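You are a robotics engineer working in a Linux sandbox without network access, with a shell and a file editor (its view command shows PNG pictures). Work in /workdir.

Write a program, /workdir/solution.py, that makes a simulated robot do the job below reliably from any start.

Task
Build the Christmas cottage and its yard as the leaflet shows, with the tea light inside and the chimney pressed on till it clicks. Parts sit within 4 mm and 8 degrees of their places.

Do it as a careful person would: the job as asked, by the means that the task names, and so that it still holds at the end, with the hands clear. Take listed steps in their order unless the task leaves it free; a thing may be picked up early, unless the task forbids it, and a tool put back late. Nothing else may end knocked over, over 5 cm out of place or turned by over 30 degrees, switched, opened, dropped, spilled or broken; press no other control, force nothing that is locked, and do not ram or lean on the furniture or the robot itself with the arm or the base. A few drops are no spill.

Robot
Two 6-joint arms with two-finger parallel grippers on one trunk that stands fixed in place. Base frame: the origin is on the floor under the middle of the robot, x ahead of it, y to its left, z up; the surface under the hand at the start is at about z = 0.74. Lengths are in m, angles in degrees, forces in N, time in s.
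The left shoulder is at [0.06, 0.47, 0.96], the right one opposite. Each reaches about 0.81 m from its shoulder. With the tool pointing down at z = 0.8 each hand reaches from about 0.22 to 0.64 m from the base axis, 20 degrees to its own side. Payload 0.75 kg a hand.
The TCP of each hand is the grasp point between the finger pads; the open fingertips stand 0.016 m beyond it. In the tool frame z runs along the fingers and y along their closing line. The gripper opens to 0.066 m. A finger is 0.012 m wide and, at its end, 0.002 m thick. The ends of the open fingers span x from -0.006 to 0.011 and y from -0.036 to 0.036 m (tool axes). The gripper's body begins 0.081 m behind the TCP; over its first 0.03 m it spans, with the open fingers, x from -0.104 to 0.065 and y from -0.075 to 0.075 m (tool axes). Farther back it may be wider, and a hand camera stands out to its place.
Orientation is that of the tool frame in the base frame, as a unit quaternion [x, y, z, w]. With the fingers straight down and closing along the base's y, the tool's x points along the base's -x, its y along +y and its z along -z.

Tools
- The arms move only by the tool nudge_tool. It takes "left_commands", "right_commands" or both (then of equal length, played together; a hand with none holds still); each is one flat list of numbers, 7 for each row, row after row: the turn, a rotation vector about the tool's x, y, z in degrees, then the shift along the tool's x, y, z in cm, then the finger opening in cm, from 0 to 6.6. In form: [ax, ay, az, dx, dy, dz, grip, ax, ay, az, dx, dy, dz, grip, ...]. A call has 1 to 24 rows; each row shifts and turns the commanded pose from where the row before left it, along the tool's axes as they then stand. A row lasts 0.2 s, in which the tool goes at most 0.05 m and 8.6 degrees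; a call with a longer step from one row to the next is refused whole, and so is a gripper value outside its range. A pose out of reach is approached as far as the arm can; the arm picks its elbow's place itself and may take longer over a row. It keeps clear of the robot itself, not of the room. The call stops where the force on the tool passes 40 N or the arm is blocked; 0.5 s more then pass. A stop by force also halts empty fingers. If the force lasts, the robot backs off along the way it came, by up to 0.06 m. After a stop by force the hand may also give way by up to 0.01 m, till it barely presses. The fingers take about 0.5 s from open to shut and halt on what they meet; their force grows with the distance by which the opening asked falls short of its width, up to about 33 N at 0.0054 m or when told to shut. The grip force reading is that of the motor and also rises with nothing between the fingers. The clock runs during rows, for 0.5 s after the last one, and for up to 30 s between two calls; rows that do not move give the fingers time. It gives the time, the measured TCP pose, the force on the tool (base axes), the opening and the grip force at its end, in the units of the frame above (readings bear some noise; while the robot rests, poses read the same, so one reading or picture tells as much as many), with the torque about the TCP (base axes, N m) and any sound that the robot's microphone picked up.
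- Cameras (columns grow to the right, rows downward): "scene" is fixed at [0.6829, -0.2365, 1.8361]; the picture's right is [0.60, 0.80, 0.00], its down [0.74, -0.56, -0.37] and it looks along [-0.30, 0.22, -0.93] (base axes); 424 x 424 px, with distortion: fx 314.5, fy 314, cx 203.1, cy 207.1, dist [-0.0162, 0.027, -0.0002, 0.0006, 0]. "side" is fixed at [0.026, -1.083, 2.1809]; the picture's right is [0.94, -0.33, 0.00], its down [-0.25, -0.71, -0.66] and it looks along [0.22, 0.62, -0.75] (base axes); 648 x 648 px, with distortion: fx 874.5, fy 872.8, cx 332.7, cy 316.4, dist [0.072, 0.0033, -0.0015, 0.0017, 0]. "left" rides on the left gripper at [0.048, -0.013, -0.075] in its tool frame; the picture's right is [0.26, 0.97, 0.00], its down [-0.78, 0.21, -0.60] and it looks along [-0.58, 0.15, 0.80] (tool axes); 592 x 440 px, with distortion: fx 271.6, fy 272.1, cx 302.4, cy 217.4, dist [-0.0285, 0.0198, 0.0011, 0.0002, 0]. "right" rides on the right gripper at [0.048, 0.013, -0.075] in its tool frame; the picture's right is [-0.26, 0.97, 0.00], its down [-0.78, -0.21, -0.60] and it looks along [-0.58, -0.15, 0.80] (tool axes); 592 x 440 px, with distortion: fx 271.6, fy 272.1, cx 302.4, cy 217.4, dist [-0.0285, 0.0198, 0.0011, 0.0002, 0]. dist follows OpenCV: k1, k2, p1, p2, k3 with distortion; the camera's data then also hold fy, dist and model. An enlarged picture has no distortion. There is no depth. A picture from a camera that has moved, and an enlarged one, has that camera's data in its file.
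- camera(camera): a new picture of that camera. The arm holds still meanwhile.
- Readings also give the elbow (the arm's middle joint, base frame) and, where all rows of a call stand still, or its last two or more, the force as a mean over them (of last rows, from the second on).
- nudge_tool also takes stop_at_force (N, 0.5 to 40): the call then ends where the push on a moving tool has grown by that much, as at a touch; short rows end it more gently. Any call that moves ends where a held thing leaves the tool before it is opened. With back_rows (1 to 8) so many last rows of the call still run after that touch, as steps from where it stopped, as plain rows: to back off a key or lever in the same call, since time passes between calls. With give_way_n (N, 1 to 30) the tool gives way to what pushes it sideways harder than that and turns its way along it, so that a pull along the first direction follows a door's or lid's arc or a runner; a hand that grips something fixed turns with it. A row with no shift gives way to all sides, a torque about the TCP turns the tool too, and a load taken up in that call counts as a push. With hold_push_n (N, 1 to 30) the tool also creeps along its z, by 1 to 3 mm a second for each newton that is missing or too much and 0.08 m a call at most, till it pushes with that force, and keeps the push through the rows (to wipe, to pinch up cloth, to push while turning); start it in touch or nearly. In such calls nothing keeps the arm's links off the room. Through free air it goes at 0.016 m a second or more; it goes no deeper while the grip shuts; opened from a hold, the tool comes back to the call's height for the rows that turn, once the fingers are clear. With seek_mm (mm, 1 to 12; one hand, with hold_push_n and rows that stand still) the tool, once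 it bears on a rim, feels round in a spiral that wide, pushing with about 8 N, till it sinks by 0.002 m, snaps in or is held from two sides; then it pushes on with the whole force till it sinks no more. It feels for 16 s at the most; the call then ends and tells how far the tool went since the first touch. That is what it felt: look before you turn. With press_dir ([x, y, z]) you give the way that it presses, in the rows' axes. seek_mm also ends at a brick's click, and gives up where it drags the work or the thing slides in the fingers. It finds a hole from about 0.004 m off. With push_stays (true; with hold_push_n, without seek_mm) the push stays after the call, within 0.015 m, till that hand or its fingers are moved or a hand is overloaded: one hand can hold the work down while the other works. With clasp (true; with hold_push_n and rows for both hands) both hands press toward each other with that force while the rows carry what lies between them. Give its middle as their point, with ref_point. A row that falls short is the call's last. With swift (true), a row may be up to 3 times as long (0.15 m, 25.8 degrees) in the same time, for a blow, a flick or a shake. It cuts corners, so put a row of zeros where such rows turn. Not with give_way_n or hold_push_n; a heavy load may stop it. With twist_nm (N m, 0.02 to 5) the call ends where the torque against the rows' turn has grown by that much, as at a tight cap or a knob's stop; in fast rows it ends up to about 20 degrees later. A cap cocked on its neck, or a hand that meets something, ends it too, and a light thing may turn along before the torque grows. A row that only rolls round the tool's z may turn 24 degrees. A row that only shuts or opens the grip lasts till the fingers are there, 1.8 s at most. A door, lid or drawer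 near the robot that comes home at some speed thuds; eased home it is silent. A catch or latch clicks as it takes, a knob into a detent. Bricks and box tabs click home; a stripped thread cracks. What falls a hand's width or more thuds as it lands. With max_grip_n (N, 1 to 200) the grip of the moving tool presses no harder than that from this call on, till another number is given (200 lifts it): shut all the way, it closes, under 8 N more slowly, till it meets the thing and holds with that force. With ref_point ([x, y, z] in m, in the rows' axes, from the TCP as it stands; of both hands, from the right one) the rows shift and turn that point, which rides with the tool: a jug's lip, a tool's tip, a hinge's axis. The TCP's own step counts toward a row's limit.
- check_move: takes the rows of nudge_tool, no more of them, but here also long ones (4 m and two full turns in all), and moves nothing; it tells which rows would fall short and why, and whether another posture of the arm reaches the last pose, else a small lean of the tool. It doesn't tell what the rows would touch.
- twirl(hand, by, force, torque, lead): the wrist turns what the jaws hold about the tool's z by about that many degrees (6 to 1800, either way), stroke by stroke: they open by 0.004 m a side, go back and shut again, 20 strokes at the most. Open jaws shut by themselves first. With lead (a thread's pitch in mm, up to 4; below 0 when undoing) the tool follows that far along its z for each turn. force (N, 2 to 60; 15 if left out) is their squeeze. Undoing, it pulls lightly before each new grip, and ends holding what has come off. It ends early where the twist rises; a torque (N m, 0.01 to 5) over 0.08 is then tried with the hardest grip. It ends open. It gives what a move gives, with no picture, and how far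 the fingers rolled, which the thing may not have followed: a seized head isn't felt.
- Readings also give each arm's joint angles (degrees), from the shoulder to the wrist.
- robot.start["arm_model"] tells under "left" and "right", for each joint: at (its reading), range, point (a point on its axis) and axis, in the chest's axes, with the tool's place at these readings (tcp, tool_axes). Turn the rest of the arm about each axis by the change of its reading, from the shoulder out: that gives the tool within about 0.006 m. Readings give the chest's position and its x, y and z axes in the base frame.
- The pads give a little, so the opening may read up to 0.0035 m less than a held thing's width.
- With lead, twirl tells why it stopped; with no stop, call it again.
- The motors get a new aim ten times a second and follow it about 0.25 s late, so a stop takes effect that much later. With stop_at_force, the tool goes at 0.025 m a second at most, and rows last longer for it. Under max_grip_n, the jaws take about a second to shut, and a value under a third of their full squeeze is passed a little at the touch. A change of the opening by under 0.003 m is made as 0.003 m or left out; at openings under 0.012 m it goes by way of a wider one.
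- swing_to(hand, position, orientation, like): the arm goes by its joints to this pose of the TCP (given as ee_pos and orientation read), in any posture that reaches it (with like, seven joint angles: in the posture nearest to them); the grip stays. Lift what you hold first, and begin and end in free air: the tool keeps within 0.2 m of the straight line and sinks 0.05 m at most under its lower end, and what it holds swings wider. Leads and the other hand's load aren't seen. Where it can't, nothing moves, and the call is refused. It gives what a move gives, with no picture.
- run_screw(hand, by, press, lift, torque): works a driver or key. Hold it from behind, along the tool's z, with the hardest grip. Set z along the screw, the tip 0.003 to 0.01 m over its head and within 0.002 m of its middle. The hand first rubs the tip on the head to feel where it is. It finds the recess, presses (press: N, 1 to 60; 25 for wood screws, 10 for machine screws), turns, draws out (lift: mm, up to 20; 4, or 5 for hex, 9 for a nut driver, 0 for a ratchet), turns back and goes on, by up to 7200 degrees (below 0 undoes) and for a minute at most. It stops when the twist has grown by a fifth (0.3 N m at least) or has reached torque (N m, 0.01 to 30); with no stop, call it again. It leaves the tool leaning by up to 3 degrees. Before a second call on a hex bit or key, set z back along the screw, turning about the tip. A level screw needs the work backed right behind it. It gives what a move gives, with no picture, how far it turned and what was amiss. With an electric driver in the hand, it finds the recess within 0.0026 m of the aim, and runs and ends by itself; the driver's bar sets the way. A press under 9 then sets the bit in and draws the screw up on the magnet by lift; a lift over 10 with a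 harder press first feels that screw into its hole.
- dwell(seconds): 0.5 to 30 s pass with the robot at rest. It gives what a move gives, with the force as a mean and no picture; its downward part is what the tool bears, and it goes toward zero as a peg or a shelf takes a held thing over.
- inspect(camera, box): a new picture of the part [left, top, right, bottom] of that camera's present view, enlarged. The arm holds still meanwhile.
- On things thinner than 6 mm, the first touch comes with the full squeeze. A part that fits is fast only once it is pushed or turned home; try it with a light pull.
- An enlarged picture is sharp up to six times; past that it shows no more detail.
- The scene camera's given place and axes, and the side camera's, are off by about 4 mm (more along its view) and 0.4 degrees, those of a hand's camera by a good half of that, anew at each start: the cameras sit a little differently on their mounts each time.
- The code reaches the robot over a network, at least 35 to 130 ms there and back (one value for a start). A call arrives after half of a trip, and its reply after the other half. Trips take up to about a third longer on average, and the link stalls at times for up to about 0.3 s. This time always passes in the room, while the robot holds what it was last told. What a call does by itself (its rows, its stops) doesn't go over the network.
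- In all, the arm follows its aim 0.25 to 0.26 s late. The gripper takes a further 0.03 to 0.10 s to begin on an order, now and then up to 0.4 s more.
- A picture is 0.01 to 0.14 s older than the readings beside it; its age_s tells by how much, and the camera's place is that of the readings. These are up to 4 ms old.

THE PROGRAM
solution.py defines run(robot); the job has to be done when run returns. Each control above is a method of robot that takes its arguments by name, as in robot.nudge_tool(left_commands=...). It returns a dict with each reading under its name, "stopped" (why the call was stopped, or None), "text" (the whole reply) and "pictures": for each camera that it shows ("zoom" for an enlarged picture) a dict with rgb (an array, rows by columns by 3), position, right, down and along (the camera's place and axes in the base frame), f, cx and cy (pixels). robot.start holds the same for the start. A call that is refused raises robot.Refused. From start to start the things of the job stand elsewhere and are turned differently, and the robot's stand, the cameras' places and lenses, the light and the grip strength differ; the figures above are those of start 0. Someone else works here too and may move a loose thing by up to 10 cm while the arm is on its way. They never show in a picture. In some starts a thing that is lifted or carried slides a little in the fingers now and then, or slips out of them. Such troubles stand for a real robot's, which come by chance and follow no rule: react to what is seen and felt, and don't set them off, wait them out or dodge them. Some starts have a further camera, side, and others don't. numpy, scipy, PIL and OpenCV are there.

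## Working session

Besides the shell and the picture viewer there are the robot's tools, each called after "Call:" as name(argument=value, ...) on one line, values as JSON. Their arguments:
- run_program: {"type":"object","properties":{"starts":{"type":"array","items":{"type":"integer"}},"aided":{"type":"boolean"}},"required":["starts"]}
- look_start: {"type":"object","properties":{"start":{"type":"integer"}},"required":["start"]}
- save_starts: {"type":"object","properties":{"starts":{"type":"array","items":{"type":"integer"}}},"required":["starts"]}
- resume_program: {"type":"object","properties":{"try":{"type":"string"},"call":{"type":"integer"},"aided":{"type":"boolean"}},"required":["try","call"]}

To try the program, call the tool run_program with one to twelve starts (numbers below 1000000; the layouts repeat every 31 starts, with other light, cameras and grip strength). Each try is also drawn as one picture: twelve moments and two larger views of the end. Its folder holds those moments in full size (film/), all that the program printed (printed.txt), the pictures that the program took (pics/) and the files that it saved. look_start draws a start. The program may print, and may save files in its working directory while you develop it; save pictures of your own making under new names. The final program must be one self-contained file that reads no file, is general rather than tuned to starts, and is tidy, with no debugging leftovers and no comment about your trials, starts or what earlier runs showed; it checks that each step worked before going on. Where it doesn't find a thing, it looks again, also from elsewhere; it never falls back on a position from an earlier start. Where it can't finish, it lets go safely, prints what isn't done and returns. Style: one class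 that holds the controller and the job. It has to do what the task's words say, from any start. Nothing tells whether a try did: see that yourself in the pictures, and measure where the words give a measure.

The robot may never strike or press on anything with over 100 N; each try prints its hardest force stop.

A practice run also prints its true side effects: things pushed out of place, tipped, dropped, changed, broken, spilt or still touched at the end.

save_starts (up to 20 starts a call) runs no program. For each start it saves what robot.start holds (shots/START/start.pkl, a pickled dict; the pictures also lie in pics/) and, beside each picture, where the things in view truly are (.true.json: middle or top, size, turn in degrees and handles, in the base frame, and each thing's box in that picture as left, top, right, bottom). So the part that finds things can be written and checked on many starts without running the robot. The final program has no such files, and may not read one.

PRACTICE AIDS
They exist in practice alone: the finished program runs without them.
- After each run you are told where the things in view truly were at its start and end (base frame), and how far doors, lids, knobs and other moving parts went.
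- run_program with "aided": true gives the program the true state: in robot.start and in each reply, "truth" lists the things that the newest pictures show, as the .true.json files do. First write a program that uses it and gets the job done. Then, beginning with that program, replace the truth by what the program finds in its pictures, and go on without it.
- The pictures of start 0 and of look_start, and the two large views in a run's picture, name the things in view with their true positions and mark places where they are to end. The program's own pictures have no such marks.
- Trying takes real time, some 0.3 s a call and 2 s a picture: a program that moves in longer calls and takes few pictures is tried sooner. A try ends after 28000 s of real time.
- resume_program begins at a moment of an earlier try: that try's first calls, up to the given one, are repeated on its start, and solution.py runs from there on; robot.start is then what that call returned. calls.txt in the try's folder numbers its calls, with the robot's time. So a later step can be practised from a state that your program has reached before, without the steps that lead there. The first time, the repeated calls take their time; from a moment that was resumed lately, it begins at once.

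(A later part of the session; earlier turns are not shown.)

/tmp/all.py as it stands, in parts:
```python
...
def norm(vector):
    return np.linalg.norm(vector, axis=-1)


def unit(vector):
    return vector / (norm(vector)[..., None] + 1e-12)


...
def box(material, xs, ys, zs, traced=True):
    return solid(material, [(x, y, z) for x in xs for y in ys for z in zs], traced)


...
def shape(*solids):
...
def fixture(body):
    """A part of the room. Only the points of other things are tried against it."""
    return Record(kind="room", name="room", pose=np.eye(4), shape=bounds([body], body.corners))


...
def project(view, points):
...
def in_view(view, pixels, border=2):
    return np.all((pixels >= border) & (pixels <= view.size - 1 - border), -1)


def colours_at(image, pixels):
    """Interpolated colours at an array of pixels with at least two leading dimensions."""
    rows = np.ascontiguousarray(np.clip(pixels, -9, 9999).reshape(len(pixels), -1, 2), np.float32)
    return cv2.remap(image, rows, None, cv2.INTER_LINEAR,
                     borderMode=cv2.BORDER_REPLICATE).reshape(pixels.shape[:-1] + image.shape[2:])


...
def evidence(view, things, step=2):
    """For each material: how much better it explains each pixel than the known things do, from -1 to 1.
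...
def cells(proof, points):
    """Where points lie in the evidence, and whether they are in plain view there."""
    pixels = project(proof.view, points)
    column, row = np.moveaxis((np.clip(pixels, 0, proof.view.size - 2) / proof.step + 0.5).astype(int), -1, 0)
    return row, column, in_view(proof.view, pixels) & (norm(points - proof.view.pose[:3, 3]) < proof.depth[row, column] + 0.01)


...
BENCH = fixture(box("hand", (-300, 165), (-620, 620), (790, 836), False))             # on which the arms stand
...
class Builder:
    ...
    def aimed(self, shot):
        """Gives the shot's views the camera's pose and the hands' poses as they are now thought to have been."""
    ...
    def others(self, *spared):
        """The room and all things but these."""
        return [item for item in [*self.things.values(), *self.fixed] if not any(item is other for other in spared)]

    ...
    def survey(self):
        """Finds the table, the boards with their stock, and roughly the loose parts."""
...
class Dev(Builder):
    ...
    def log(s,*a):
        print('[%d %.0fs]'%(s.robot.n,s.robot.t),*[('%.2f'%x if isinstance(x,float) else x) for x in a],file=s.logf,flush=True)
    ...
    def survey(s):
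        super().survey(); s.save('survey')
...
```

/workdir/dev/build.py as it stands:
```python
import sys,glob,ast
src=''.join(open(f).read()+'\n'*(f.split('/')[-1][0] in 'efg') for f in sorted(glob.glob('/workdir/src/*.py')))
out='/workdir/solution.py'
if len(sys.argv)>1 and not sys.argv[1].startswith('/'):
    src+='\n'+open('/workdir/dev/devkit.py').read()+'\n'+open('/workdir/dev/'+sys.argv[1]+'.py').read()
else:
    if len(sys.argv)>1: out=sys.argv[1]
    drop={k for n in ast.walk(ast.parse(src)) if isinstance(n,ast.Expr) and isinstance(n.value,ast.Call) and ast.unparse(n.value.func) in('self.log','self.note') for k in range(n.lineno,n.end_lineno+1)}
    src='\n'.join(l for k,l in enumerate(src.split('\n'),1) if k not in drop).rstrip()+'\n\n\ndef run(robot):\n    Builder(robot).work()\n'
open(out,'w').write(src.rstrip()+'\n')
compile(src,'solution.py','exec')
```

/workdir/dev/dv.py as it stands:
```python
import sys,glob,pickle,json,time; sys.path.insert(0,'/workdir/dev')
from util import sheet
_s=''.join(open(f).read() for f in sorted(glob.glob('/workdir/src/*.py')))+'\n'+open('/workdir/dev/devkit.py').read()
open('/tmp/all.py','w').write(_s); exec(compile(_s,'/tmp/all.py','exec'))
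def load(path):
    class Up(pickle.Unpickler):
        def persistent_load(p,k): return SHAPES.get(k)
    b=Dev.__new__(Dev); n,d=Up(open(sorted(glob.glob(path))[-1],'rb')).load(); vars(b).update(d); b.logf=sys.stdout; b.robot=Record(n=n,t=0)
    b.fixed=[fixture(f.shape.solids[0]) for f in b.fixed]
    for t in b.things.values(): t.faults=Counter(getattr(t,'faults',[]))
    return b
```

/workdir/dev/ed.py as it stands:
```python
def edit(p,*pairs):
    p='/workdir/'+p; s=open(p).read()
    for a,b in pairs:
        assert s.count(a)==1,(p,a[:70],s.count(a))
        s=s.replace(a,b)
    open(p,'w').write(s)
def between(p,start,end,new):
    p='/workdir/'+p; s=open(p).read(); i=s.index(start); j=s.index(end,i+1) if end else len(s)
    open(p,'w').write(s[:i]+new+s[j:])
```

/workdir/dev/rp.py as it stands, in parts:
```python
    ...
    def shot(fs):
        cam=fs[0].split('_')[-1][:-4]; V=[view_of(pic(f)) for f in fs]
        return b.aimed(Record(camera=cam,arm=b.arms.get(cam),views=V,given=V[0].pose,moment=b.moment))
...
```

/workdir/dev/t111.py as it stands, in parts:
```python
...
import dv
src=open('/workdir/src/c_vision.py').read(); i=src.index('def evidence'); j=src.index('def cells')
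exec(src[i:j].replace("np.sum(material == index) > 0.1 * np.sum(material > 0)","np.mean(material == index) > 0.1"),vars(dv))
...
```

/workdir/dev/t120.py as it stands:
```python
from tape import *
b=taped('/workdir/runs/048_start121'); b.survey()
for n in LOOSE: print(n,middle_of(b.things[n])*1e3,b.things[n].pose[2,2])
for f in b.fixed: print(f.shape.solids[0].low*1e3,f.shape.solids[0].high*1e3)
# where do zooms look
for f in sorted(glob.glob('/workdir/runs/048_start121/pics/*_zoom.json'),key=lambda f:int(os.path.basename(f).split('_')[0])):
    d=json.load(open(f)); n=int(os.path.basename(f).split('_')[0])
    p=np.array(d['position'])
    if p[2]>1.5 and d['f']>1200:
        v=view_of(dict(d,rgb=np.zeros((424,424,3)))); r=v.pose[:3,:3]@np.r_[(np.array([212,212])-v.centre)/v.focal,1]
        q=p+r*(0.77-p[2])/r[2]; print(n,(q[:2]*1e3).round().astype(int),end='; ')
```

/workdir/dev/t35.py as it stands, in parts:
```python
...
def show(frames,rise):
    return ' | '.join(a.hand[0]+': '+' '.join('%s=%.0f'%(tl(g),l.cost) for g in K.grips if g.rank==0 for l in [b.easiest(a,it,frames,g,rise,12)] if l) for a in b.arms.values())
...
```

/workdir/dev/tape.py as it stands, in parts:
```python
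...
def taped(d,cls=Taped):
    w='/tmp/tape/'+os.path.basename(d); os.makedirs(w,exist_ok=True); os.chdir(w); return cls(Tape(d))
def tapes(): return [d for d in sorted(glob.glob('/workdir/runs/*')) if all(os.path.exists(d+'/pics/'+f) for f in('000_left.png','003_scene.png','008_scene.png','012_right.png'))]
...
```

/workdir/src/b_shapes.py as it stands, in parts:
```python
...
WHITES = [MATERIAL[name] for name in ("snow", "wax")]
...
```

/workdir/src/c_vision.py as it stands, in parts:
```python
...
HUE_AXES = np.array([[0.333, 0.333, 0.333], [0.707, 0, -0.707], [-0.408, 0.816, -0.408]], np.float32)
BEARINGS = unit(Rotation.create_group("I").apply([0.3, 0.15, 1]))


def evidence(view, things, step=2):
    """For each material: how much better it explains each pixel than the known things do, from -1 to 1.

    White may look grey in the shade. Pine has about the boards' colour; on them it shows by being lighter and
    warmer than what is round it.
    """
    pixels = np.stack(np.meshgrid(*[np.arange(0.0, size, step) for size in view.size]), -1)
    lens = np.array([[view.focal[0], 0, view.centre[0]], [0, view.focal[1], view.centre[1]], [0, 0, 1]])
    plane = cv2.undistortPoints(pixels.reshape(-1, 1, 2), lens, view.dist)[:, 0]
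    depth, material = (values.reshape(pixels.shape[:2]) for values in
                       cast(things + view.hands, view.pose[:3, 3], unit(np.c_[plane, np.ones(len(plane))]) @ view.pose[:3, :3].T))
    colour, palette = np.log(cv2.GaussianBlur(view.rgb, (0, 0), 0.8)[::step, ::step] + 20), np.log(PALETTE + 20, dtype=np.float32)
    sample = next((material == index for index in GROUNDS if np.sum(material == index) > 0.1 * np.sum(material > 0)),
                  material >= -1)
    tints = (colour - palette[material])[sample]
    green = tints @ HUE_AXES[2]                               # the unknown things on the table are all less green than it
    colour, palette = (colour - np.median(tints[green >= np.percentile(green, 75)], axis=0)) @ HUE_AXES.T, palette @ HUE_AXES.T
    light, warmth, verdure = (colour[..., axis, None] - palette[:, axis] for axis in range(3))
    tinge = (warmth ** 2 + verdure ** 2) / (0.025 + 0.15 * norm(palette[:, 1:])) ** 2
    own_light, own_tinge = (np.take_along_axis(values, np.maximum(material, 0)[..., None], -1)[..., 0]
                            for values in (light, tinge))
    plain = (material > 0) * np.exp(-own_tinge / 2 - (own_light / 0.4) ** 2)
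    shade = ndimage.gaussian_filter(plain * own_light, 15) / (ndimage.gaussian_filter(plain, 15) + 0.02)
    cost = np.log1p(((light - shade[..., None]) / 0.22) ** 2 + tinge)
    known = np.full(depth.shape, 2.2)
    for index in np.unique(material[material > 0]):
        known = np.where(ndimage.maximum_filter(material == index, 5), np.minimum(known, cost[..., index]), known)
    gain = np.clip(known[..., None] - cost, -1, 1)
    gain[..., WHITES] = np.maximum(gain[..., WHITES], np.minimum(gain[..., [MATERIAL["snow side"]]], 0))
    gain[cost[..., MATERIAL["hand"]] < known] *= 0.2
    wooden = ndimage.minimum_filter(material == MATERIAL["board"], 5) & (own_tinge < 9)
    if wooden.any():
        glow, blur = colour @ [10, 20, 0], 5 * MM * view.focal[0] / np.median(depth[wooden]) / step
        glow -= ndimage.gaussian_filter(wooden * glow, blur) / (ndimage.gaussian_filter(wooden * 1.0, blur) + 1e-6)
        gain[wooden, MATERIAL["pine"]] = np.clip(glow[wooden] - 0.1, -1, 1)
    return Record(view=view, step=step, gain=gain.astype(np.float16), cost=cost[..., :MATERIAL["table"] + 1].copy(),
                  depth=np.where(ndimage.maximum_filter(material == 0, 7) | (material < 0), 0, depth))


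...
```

```bash
cd /workdir/dev; export OMP_NUM_THREADS=1; sed -n 1,30p ../src/b_shapes.py; grep -n "tea light\|snowman" ../src/b_shapes.py; cat > t121.py <<'E'
from tape import *
class T(Taped):
    def spot(s,item,shots,wrong=()): s.all=shots
b=taped('/workdir/runs/048_start121',T); b.survey()
P={'tea':[.385,-.172,.776],'board':[.42,-.23,.758],'base':[.45,.09,.76],'table':[.36,-.11,.74],'table2':[.42,-.48,.74],'table3':[.7,-.3,.74]}
ims=[]
for h in b.all:
    for v in b.aimed(h).views[1:] or h.views:
        px=project(v,np.array(list(P.values())))
        if not in_view(v,px)[0]: continue
        pr=evidence(v,b.others())
        c=colours_at(cv2.GaussianBlur(v.rgb,(0,0),1),px[None])[0]
        r,cc,pl=cells(pr,np.array([P['tea']]))
        print(h.camera,*['%s %s'%(k,x.round().astype(int)) for k,x,ok in zip(P,c,in_view(v,px)) if ok],pr.gain[r,cc][0][WHITES],pl)
E
python t121.py
```

```text
# ---------------------------------------------------------------- shapes, in millimetres

COLOURS = {
    "hand": (56, 56, 56), "table": (110, 122, 110), "board": (148, 132, 112), "snow": (198, 198, 198),
    "floor": (189, 167, 134), "stone": (153, 148, 142), "hole": (33, 33, 33), "brass": (174, 150, 108),
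    "walnut": (87, 68, 59), "pane": (165, 136, 82), "door": (98, 46, 40), "slate": (91, 102, 94),
    "pine": (150, 128, 98), "wax": (200, 198, 188), "flame": (190, 162, 100), "brick": (152, 87, 74),
    "iron": (65, 63, 63), "tip": (52, 52, 52), "green": (62, 78, 64), "pink": (139, 98, 96), "red": (102, 54, 52),
    "board side": (84, 73, 63), "snow side": (122, 122, 121),
}
MATERIAL = {name: index for index, name in enumerate(COLOURS)}
PALETTE = np.array(list(COLOURS.values()), float)
BRISTLY = [MATERIAL[name] for name in ("green", "pink", "red")]
ALIKE = [(MATERIAL["snow"], MATERIAL["wax"]), (MATERIAL["board"], MATERIAL["pine"])]  # told apart only by light and shade
GROUNDS = [MATERIAL[name] for name in ("table", "board", "snow")]
WHITES = [MATERIAL[name] for name in ("snow", "wax")]
SHADED = [MATERIAL[name] for name in ("board side", "snow side")]


def solid(material, corners, traced=True):
    """A convex body: its bounding planes, its triangles, and points along its edges."""
    corners = np.asarray(corners, float) * MM
    hull = ConvexHull(corners)
    _, first, face = np.unique(np.round(hull.equations, 6) + 0.0, axis=0, return_index=True, return_inverse=True)
    planes, marks = hull.equations[first], []
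    for index, triangle in enumerate(hull.simplices):
        for corner, other in enumerate(hull.neighbors[index]):
            if other > index and face[other] != face[index]:
                start, end = corners[np.delete(triangle, corner)]
                length = norm(end - start)
131:              "snowman": (92, -35), "lamp": (-35, -48)}
133:               "snowman": (-15, 0), "lamp": (-90, 0)}
192:    "tea light": shape(lathe("wax", [(19, 0), (19, 18)]),
195:    "snowman": shape(peg(3.5), ball("snow", 16, 15), ball("snow", 11.5, 38), lathe("red", [(10.5, 28), (10.5, 32)]),
scene tea [253 244 216] board [245 187 150] base [255 245 226] table [161 145 123] [-0.51 -0.55] [ True]
scene tea [252 244 215] board [247 188 150] base [255 245 226] table [159 143 122] table2 [196 178 149] table3 [188 171 142] [-0.65 -0.63] [ True]
left tea [61 56 52] board [75 67 58] base [255 243 230] table [49 45 43] table2 [50 46 44] table3 [74 77 62] [-0.09 -0.09] [False]
right tea [254 254 249] board [244 213 178] base [255 255 255] table [175 183 157] table3 [169 172 152] [ 0.4 -0. ] [ True]
scene tea [134 107  96] board [247 189 150] base [254 245 225] table [175 160 134] [0. 0.] [False]
scene tea [140 112 101] board [252 191 154] base [254 250 231] table [182 167 139] table2 [202 183 155] table3 [194 176 147] [0. 0.] [False]
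scene tea [253 242 212] board [242 188 151] base [254 247 227] table [174 160 132] [-0.48 -0.51] [ True]
scene tea [251 240 211] board [241 186 151] base [255 247 228] table [173 160 131] table2 [197 179 150] table3 [188 171 143] [-0.6  -0.59] [ True]
right tea [255 255 244] board [243 211 176] base [84 78 74] table [171 179 154] table3 [188 194 169] [0.72 0.09] [ True]
```

```bash
cd /workdir; python -c "
import cv2,numpy as np
a=cv2.imread('/tmp/tape/048_start121/see/016.jpg')[55:145,200:290]; b=cv2.imread('/tmp/tape/048_start121/see/013.jpg')[155:245,105:195]
cv2.imwrite('v/a.png',np.hstack([cv2.resize(x,None,fx=6,fy=6,interpolation=cv2.INTER_NEAREST) for x in (a,b)]))"; sed -n 185,205p src/b_shapes.py
```

```text
    "roof": shape(*[solid("slate", [(x, side * y, z) for x in (-70, 70)
                                    for y, z in ((58.4, 0), (60.6, 3.5), (0, 50.7), (0, 45.5))])
                    for side in (-1, 1)],
                  box("walnut", (-70, 70), (-7, 7), (45.5, 60.5)),
                  lathe("pine", [(3.5, 60.5), (3.5, 71.5), (2.5, 72.5)], sides=16)),
    "chimney": shape(lathe("brick", [(8.5, 0), (8.5, 26.5)]), lathe("snow", [(10.5, 26.5), (10.5, 31)]),
                     lathe("hole", [(4, -0.1), (4, 0)], sides=12, traced=False)),
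    "tea light": shape(lathe("wax", [(19, 0), (19, 18)]),
                       lathe("flame", [(3, 18), (4.3, 24), (1, 36)], sides=12)),
    "green tree": tree("green", 17.6, 105), "red tree": tree("red", 15.8, 85), "pink tree": tree("pink", 15.6, 68),
    "snowman": shape(peg(3.5), ball("snow", 16, 15), ball("snow", 11.5, 38), lathe("red", [(10.5, 28), (10.5, 32)]),
                     lathe("iron", [(11, 47), (11, 49)]), lathe("iron", [(7, 49), (7.5, 60)])),
    "lamp": shape(peg(3.5, material="iron"), lathe("iron", [(8, 0), (7, 12), (3, 18)]),
                  lathe("iron", [(2.7, 18), (2.7, 60.2)], sides=12), lathe("flame", [(6, 60.2), (8.2, 76.2)]),
                  lathe("iron", [(9.5, 76.2), (9.5, 78.4), (1.5, 85)])),
    "fence": shape(*[box("pine", (x - 4.25, x + 4.25), (-4.25, 4.25), (0, 36)) for x in (-28, 28)],
                   *[slab("pine", [(x - 3.4, 2), (x + 3.4, 2), (x + 3.4, 28.6), (x, 34.3), (x - 3.4, 28.6)], 5.7)
                     for x in (-14, 0, 14)],
                   *[box("pine", (-36, 36), (-1.2, 1.2), (z - 2, z + 2)) for z in (9, 22.4)],
                   peg(3, -28), peg(3, 28)),
}
```

View /workdir/v/a.png

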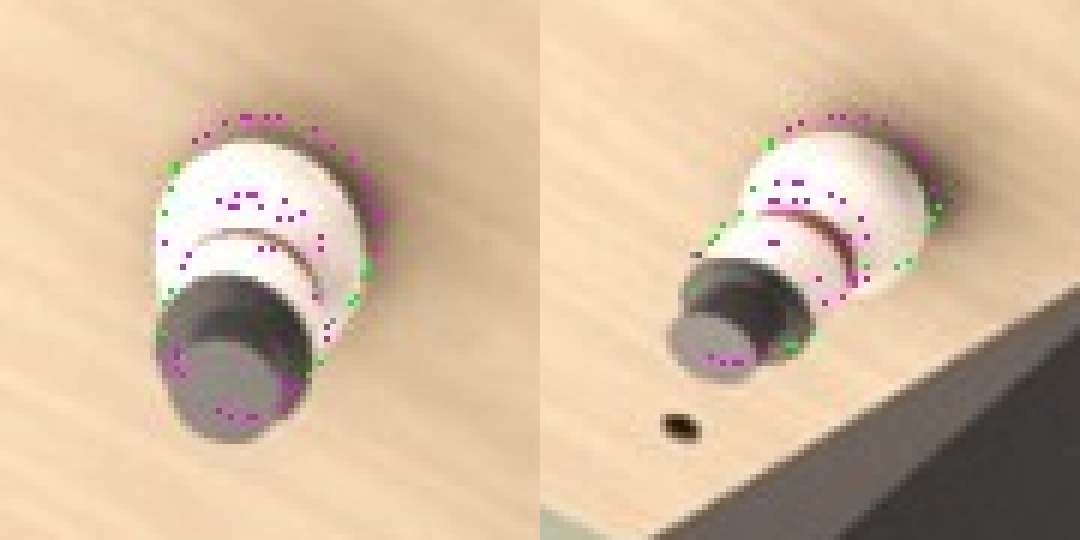

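```bash
cd /workdir/dev; cat t109.py; echo ------; cat t110.py; ls ../shots | wc -l; ls ../shots/28; cat ../shots/28/*scene*.true.json 2>/dev/null | head -c 600; ls ../shots/28/pics; ls *.out /tmp/*.out 2>/dev/null | tail
```

```text
from tape import *
seen={}
for d in tapes(): seen[int(d.split('start')[1])]=d
for S,d in sorted(seen.items(),key=lambda x:(x[0]%31,x[0]))[int(sys.argv[1])::2]:
    b=taped(d); b.keep=False; e=''
    try: b.survey()
    except (End,Trouble) as x: e=repr(x)
    b.logf.close(); B=[l.split()[6] for l in open('log.txt') if 'BOARD' in l]
    L=b.fixed[5].shape.solids[0] if len(b.fixed)>5 else None
    print(S%31,S,*B,'leaf',L and (np.r_[L.low[:2],L.high[1]]*1e3).astype(int),' '.join('%d,%d'%tuple(middle_of(b.things[n])[:2]*100) for n in LOOSE),e,flush=True)
------
import re,numpy as np,collections
R=collections.defaultdict(list)
for l in open('/tmp/s0').readlines()+open('/tmp/s1').readlines():
    m=re.match(r'(\d+) (\d+) ([\d. ]+) leaf (\[.*\]|None) ((?:-?\d+,-?\d+ )+)(.*)',l)
    if not m: print('??',l[:100]); continue
    R[int(m[1])].append((int(m[2]),[float(x) for x in m[3].split()],m[4],np.array([[int(v) for v in p.split(',')] for p in m[5].split()]),m[6]))
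A=[x for v in R.values() for x in v]; print(len(A),'min shares',np.sort([x[1] for x in A if len(x[1])==3],axis=0)[:4].T)
for L,v in sorted(R.items()):
    for x in v:
        if len(x[1])!=3 or x[4]: print(L,x[0],x[1],x[4])
    P=np.array([x[3] for x in v]); bad=np.flatnonzero(np.ptp(P,axis=0).max(1)>3)
    for k in bad: print(L,'part',k,[(x[0],*map(int,x[3][k])) for x in v])
    F=np.array([[int(u) for u in x[2][1:-1].replace('-',' -').split()] if x[2]!='None' else [0,0,0] for x in v])
    if np.ptp(F[:,:2],axis=0).max()>30 or F[:,0].min()<600: print(L,'leaf',[(x[0],x[2]) for x in v])
16ls: cannot access '../shots/28': No such file or directory
ls: cannot access '../shots/28/pics': No such file or directory
```

```bash
cd /workdir; export OMP_NUM_THREADS=1; cp src/c_vision.py bak/c_vision_048.py; cp /tmp/s0 /tmp/s0_old; cp /tmp/s1 /tmp/s1_old; cat > /tmp/e.py <<'E'
import sys; sys.path.insert(0,'/workdir/dev')
from ed import *
edit('src/c_vision.py',
('''    White may look grey in the shade. Pine has about the boards' colour; on them it shows by being lighter and
    warmer than what is round it.
''','''    White may look grey in the shade, and a channel near its limit may stand for any more light. Pine has about
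    the boards' colour; on them it shows by being lighter and warmer than what is round it.
'''),
('''    colour, palette = (colour - np.median(tints[green >= np.percentile(green, 75)], axis=0)) @ HUE_AXES.T, palette @ HUE_AXES.T
    light, warmth, verdure = (colour[..., axis, None] - palette[:, axis] for axis in range(3))
    tinge = (warmth ** 2 + verdure ** 2) / (0.025 + 0.15 * norm(palette[:, 1:])) ** 2
''','''    headroom = (np.maximum(colour - KNEE, 0) ** 2 * 10)[..., None, :]
    colour -= np.median(tints[green >= np.percentile(green, 75)], axis=0)
    excess = colour[..., None, :] - palette
    excess = np.minimum(np.maximum(excess.max(-1, keepdims=True), 0), excess + headroom)
    light, warmth, verdure = np.moveaxis(excess @ HUE_AXES.T, -1, 0)
    tinge = (warmth ** 2 + verdure ** 2) / (0.025 + 0.15 * norm(palette @ HUE_AXES[1:].T)) ** 2
'''),
('colour @ [10, 20, 0]','colour @ HUE_AXES.T @ [10, 20, 0]'),
('''BEARINGS = unit(''','''KNEE = np.float32(np.log(205 + 20))                           # from this brightness on, the cameras flatten it
BEARINGS = unit('''))
E
python /tmp/e.py; cd dev; python t121.py; python t120.py | head -6
```

```text
scene tea [254 247 218] board [247 187 150] base [255 248 228] table [178 162 134] [1. 1.] [ True]
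scene tea [254 249 219] board [247 187 149] base [253 246 226] table [178 164 135] table2 [198 179 151] table3 [188 170 141] [1. 1.] [ True]
left tea [58 52 47] board [56 51 47] base [81 73 67] table [59 55 50] table3 [48 44 42] [-0.09 -0.09] [False]
right tea [255 255 238] board [236 206 172] base [68 63 61] table [173 179 155] table2 [201 206 182] table3 [181 186 163] [1. 1.] [ True]
scene tea [145 117 105] board [247 189 150] base [253 245 225] table [176 160 134] [0. 0.] [False]
scene tea [152 124 112] board [251 191 154] base [254 250 231] table [182 167 138] table2 [202 184 155] table3 [194 176 147] [0. 0.] [False]
scene tea [254 244 216] board [244 185 149] base [255 245 227] table [149 132 112] [1. 1.] [ True]
scene tea [254 246 216] board [247 188 149] base [255 246 226] table [147 130 111] table2 [197 179 150] table3 [188 171 142] [1. 1.] [ True]
left tea [57 52 48] board [71 64 57] base [254 242 229] table [50 46 44] table2 [50 46 44] table3 [68 72 57] [-0.15 -0.15] [False]
right tea [254 254 247] board [244 212 178] base [255 255 255] table [175 183 157] table3 [181 185 163] [1. 1.] [ True]
roof [556.46 280.97 793.64] 0.9999999999999998
green tree [ 617.98 -205.9   804.47] 0.9999999999999997
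pink tree [ 531.5  -120.86  752.47] -0.2628695757858985
red tree [ 458.41 -523.72  752.43] -0.1169864195561256
tea light [ 385.63 -184.31  776.14] 0.999592453309132
chimney [800.87 679.04 756.97] 0.7277574892774987
```

```bash
cd /workdir/dev; export OMP_NUM_THREADS=1; cat > t122.py <<'E'
from tape import *
ims=[]
class T(Taped):
    def spot(s,item,shots,wrong=()): s.all=shots
    def measure_table(s,shot):
        super().measure_table(shot); print(s.fixed[0].shape.solids[0].low*1e3,s.fixed[0].shape.solids[0].high*1e3)
        proof = evidence(shot.views[0], [BENCH, fixture(box("table", (90, 1010), (-910, 910), (720, 740), False))])
        c=proof.cost[...,1]
        ims.append(np.hstack([shot.views[0].rgb[...,::-1].astype(np.uint8),cv2.resize(cv2.applyColorMap((np.clip(c/2.8,0,1)*255).astype(np.uint8),cv2.COLORMAP_JET),(424,424))]))
b=taped(glob.glob('/workdir/runs/'+sys.argv[1])[0],T); b.survey()
cv2.imwrite('/workdir/v/a.png',np.vstack(ims[-2:]))
E
python t122.py 048_start121
```

```text
[ 315. -585.  710.] [1200.  890.  740.]
[ 320. -585.  710.] [1200.  890.  740.]
```

View /workdir/v/a.png

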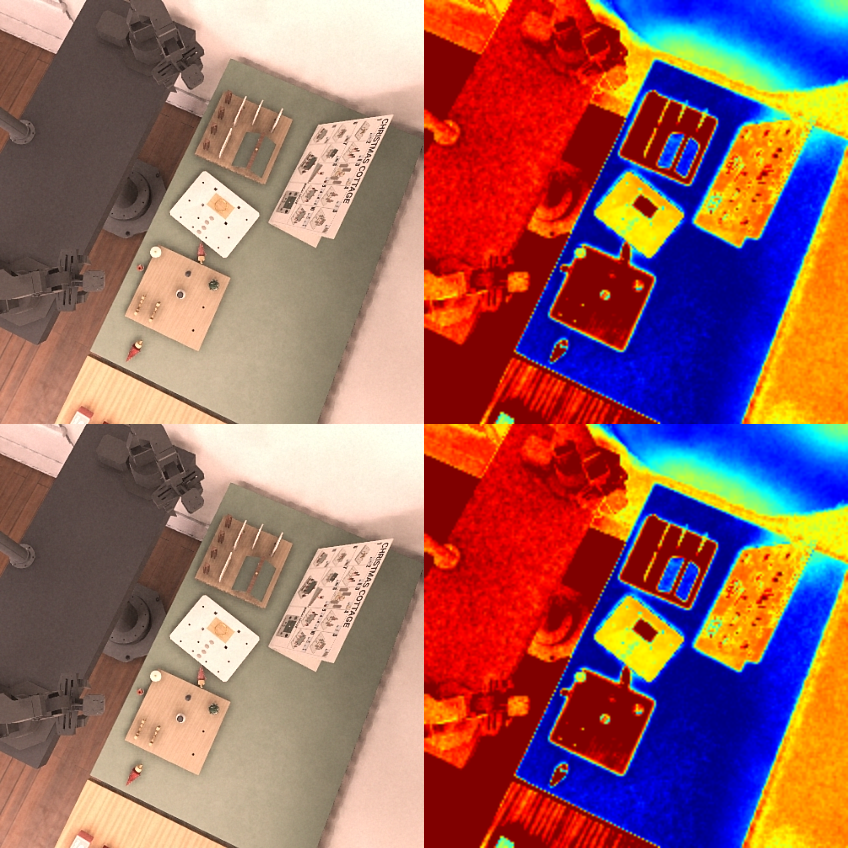

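```bash
cd /workdir; export OMP_NUM_THREADS=1; cp bak/c_vision_048.py src/c_vision.py; cat > /tmp/e.py <<'E'
import sys; sys.path.insert(0,'/workdir/dev')
from ed import *
edit('src/c_vision.py',
('''def evidence(view, things, step=2):''','''def unflattened(excess, headroom):
    """How much lighter than a material some pixels are, as evenly in all channels as each one's headroom allows."""
    most = excess + headroom
    return np.minimum(most, np.maximum(excess.max(-1), np.minimum(most.min(-1), 0))[..., None])


def evidence(view, things, step=2):'''),
('''    White may look grey in the shade. Pine has about the boards' colour; on them it shows by being lighter and
    warmer than what is round it.
''','''    White may look grey in the shade, or be brighter than the camera can show. Pine has about the boards' colour;
    on them it shows by being lighter and warmer than what is round it.
'''),
('''    tints = (colour - palette[material])[sample]
    green = tints @ HUE_AXES[2]                               # the unknown things on the table are all less green than it
    colour, palette = (colour - np.median(tints[green >= np.percentile(green, 75)], axis=0)) @ HUE_AXES.T, palette @ HUE_AXES.T
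    light, warmth, verdure = (colour[..., axis, None] - palette[:, axis] for axis in range(3))
    tinge = (warmth ** 2 + verdure ** 2) / (0.025 + 0.15 * norm(palette[:, 1:])) ** 2
''','''    tints, headroom = (colour - palette[material])[sample], 10 * np.maximum(colour - KNEE, 0) ** 2
    green = tints @ HUE_AXES[2] - headroom[sample].min(1)     # the unknown things on the table are all less green than it
    excess = (colour - np.median(tints[green >= np.percentile(green, 75)], axis=0))[..., None, :] - palette
    excess[:, :, WHITES] = unflattened(excess[:, :, WHITES], headroom[:, :, None])
    light, warmth, verdure = np.tensordot(HUE_AXES, excess, (1, 3))
    tinge = (warmth ** 2 + verdure ** 2) / (0.025 + 0.15 * norm(palette @ HUE_AXES[1:].T)) ** 2
'''),
('np.exp(-own_tinge / 2 - (own_light / 0.4) ** 2)','np.exp(-own_tinge / 2 - (own_light / 0.4) ** 2 - 30 * headroom.min(2))'),
('colour @ [10, 20, 0]','colour @ HUE_AXES.T @ [10, 20, 0]'),
('''BEARINGS = unit(''','''KNEE = np.float32(np.log(205 + 20))                           # from here on, the cameras flatten the brightness
BEARINGS = unit('''))
E
python /tmp/e.py; cd dev; python t121.py; time python t120.py | head -12; df -h /tmp | tail -1
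```

```text
scene tea [254 247 218] board [247 187 150] base [255 248 228] table [178 162 134] [1. 1.] [ True]
scene tea [254 249 219] board [247 187 149] base [253 246 226] table [178 164 135] table2 [198 179 151] table3 [188 170 141] [1. 1.] [ True]
left tea [58 52 47] board [56 51 47] base [81 73 67] table [59 55 50] table3 [48 44 42] [-0.1 -0.1] [False]
right tea [255 255 238] board [236 206 172] base [68 63 61] table [173 179 155] table2 [201 206 182] table3 [181 186 163] [1. 1.] [ True]
scene tea [144 117 105] board [247 189 150] base [253 245 225] table [176 160 134] [0. 0.] [False]
scene tea [152 124 112] board [251 191 154] base [254 250 231] table [182 167 138] table2 [202 184 155] table3 [194 176 147] [0. 0.] [False]
scene tea [254 244 216] board [244 185 149] base [255 245 227] table [149 133 112] [1. 1.] [ True]
scene tea [254 246 216] board [247 188 149] base [255 246 226] table [148 131 112] table2 [197 179 150] table3 [188 171 142] [1. 1.] [ True]
left tea [57 52 48] board [71 64 57] base [254 242 229] table [50 46 44] table2 [50 46 44] table3 [68 72 57] [-0.14 -0.14] [False]
right tea [254 254 247] board [244 213 178] base [255 255 255] table [175 183 157] table3 [181 185 162] [1. 1.] [ True]
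roof [557.41 280.81 793.65] 0.9999999999999999
green tree [ 618.73 -205.31  804.46] 0.9999999999999997
pink tree [ 531.05 -120.74  752.57] -0.2536919476448925
red tree [ 459.18 -520.97  752.17] -0.1361351268531554
tea light [ 384.31 -185.6   776.12] 0.9869586424440582
chimney [ 356.18 -258.76  756.52] -0.9949838775454303
[ 320. -585.  710.] [1200.  610.  740.]
[  0. 628. 710.] [1200.  710. 1340.]
[-300. -620.  790.] [165. 620. 836.]
[  220. -1185.   710.] [1200. -605.  740.]
[  220. -1185.   740.] [1200. -715.  860.]
[707.  20. 740.] [1130.  610. 1060.]
/dev/vda        252G   24G   58G  30% /
real	0m56.601s
user	0m55.092s
sys	0m0.500s
```

```bash
cd /workdir; export OMP_NUM_THREADS=1; cat > dev/t123.py <<'E'
from tape import *
R=[]
for d in tapes():
    f=[cv2.imread(d+'/pics/'+n) for n in ('008_scene.png','011_left.png','012_right.png')]
    R.append((os.path.basename(d),[round(float((x.max(2)>240).mean()),2) for x in f],[np.round(np.log(x.mean((0,1))[::2]/x.mean((0,1))[1])*100).astype(int).tolist() for x in f]))
print(len(R))
for k in range(3):
    for r in sorted(R,key=lambda r:-r[1][k])[:5]: print(k,*r)
E
cd dev; python t123.py; (nice -n 15 python t109.py 0 > /tmp/s0 2>&1 &) ; sleep 5; (nice -n 15 python t109.py 1 > /tmp/s1 2>&1 &); cd ..; dev/wide 048; dev/ends 048 1
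```

```text
101
0 048_start156 [0.34, 0.0, 0.26] [[-2, 2], [-4, -2], [-6, 0]]
0 038_start56 [0.32, 0.01, 0.06] [[-8, 2], [-5, 0], [-7, 2]]
0 033_start27 [0.31, 0.0, 0.01] [[-5, 2], [-7, 6], [-6, 2]]
0 048_start121 [0.25, 0.06, 0.2] [[-14, 16], [-11, 9], [-11, 7]]
0 030_start23 [0.17, 0.0, 0.03] [[-6, 2], [-5, 1], [-5, 0]]
1 038_start58 [0.1, 0.25, 0.05] [[-8, 2], [-8, 5], [-9, 4]]
1 044_start88 [0.01, 0.21, 0.02] [[-5, -3], [-9, 7], [-8, 3]]
1 030_start21 [0.0, 0.2, 0.01] [[-7, 3], [-7, 0], [-9, -1]]
1 032_start21 [0.0, 0.2, 0.01] [[-7, 3], [-7, 0], [-9, -1]]
1 041_start74 [0.0, 0.14, 0.03] [[-7, 3], [-8, 6], [-4, -3]]
2 040_start63 [0.12, 0.01, 0.46] [[-9, 5], [-10, 3], [-7, 1]]
2 038_start48 [0.01, 0.01, 0.38] [[-7, 4], [-7, 2], [-6, 1]]
2 048_start195 [0.0, 0.1, 0.34] [[-5, -1], [-3, -1], [-2, -5]]
2 032_start7 [0.01, 0.08, 0.29] [[-5, -1], [-6, 0], [-10, 5]]
2 043_start1 [0.0, 0.0, 0.28] [[-3, 1], [-6, 2], [-14, 15]]
048_start99/pics/908_zoom.png 048_start121/pics/2340_zoom.png 048_start131/pics/1023_zoom.png 048_start156/pics/982_zoom.png 048_start163/pics/1000_zoom.png 048_start195/pics/1135_zoom.png 048_start227/pics/937_zoom.png 048_start259/pics/977_zoom.png 
```

View /workdir/v/ends1.png

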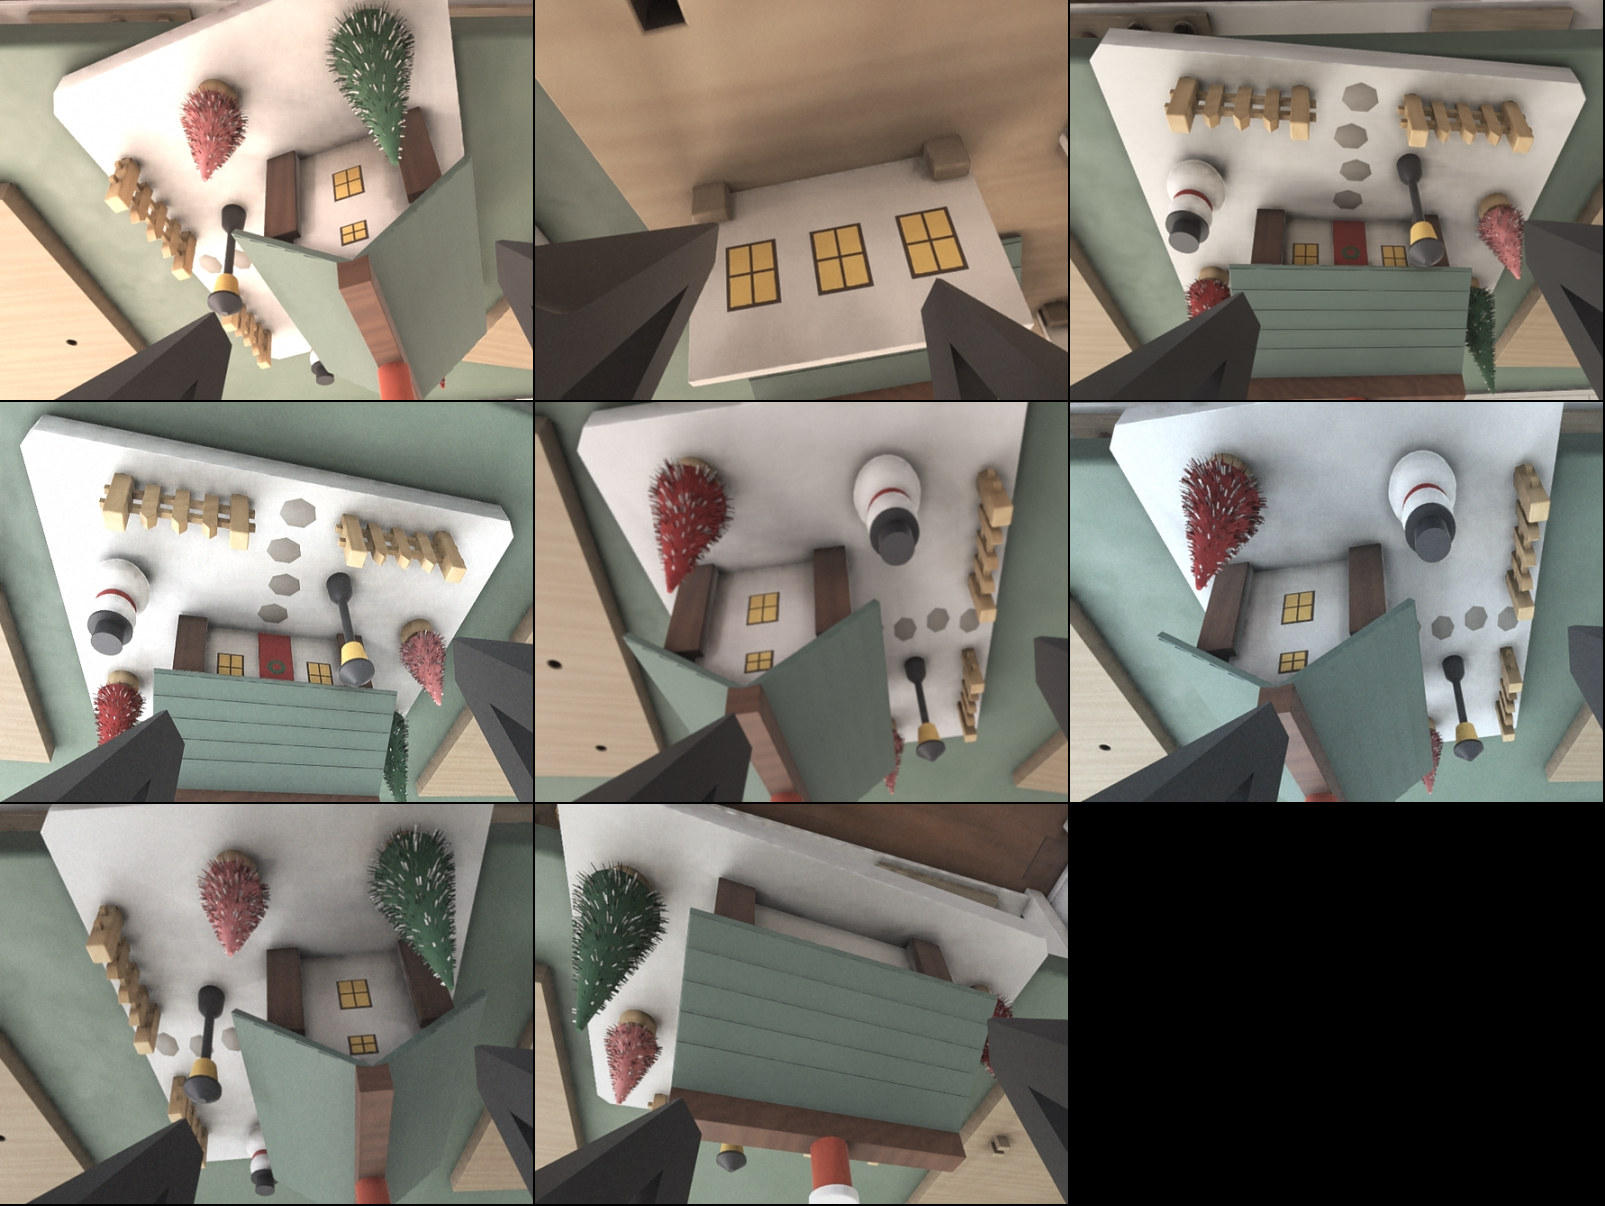

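```bash
cd /workdir; python dev/build.py; cp solution.py bak/final_049.py; tar czf bak/ctx19a.tgz src dev/*.py; awk 'length>130' solution.py | wc -l; wc -l solution.py; cat /tmp/s0 /tmp/s1
```

```text
0
2521 solution.py
```

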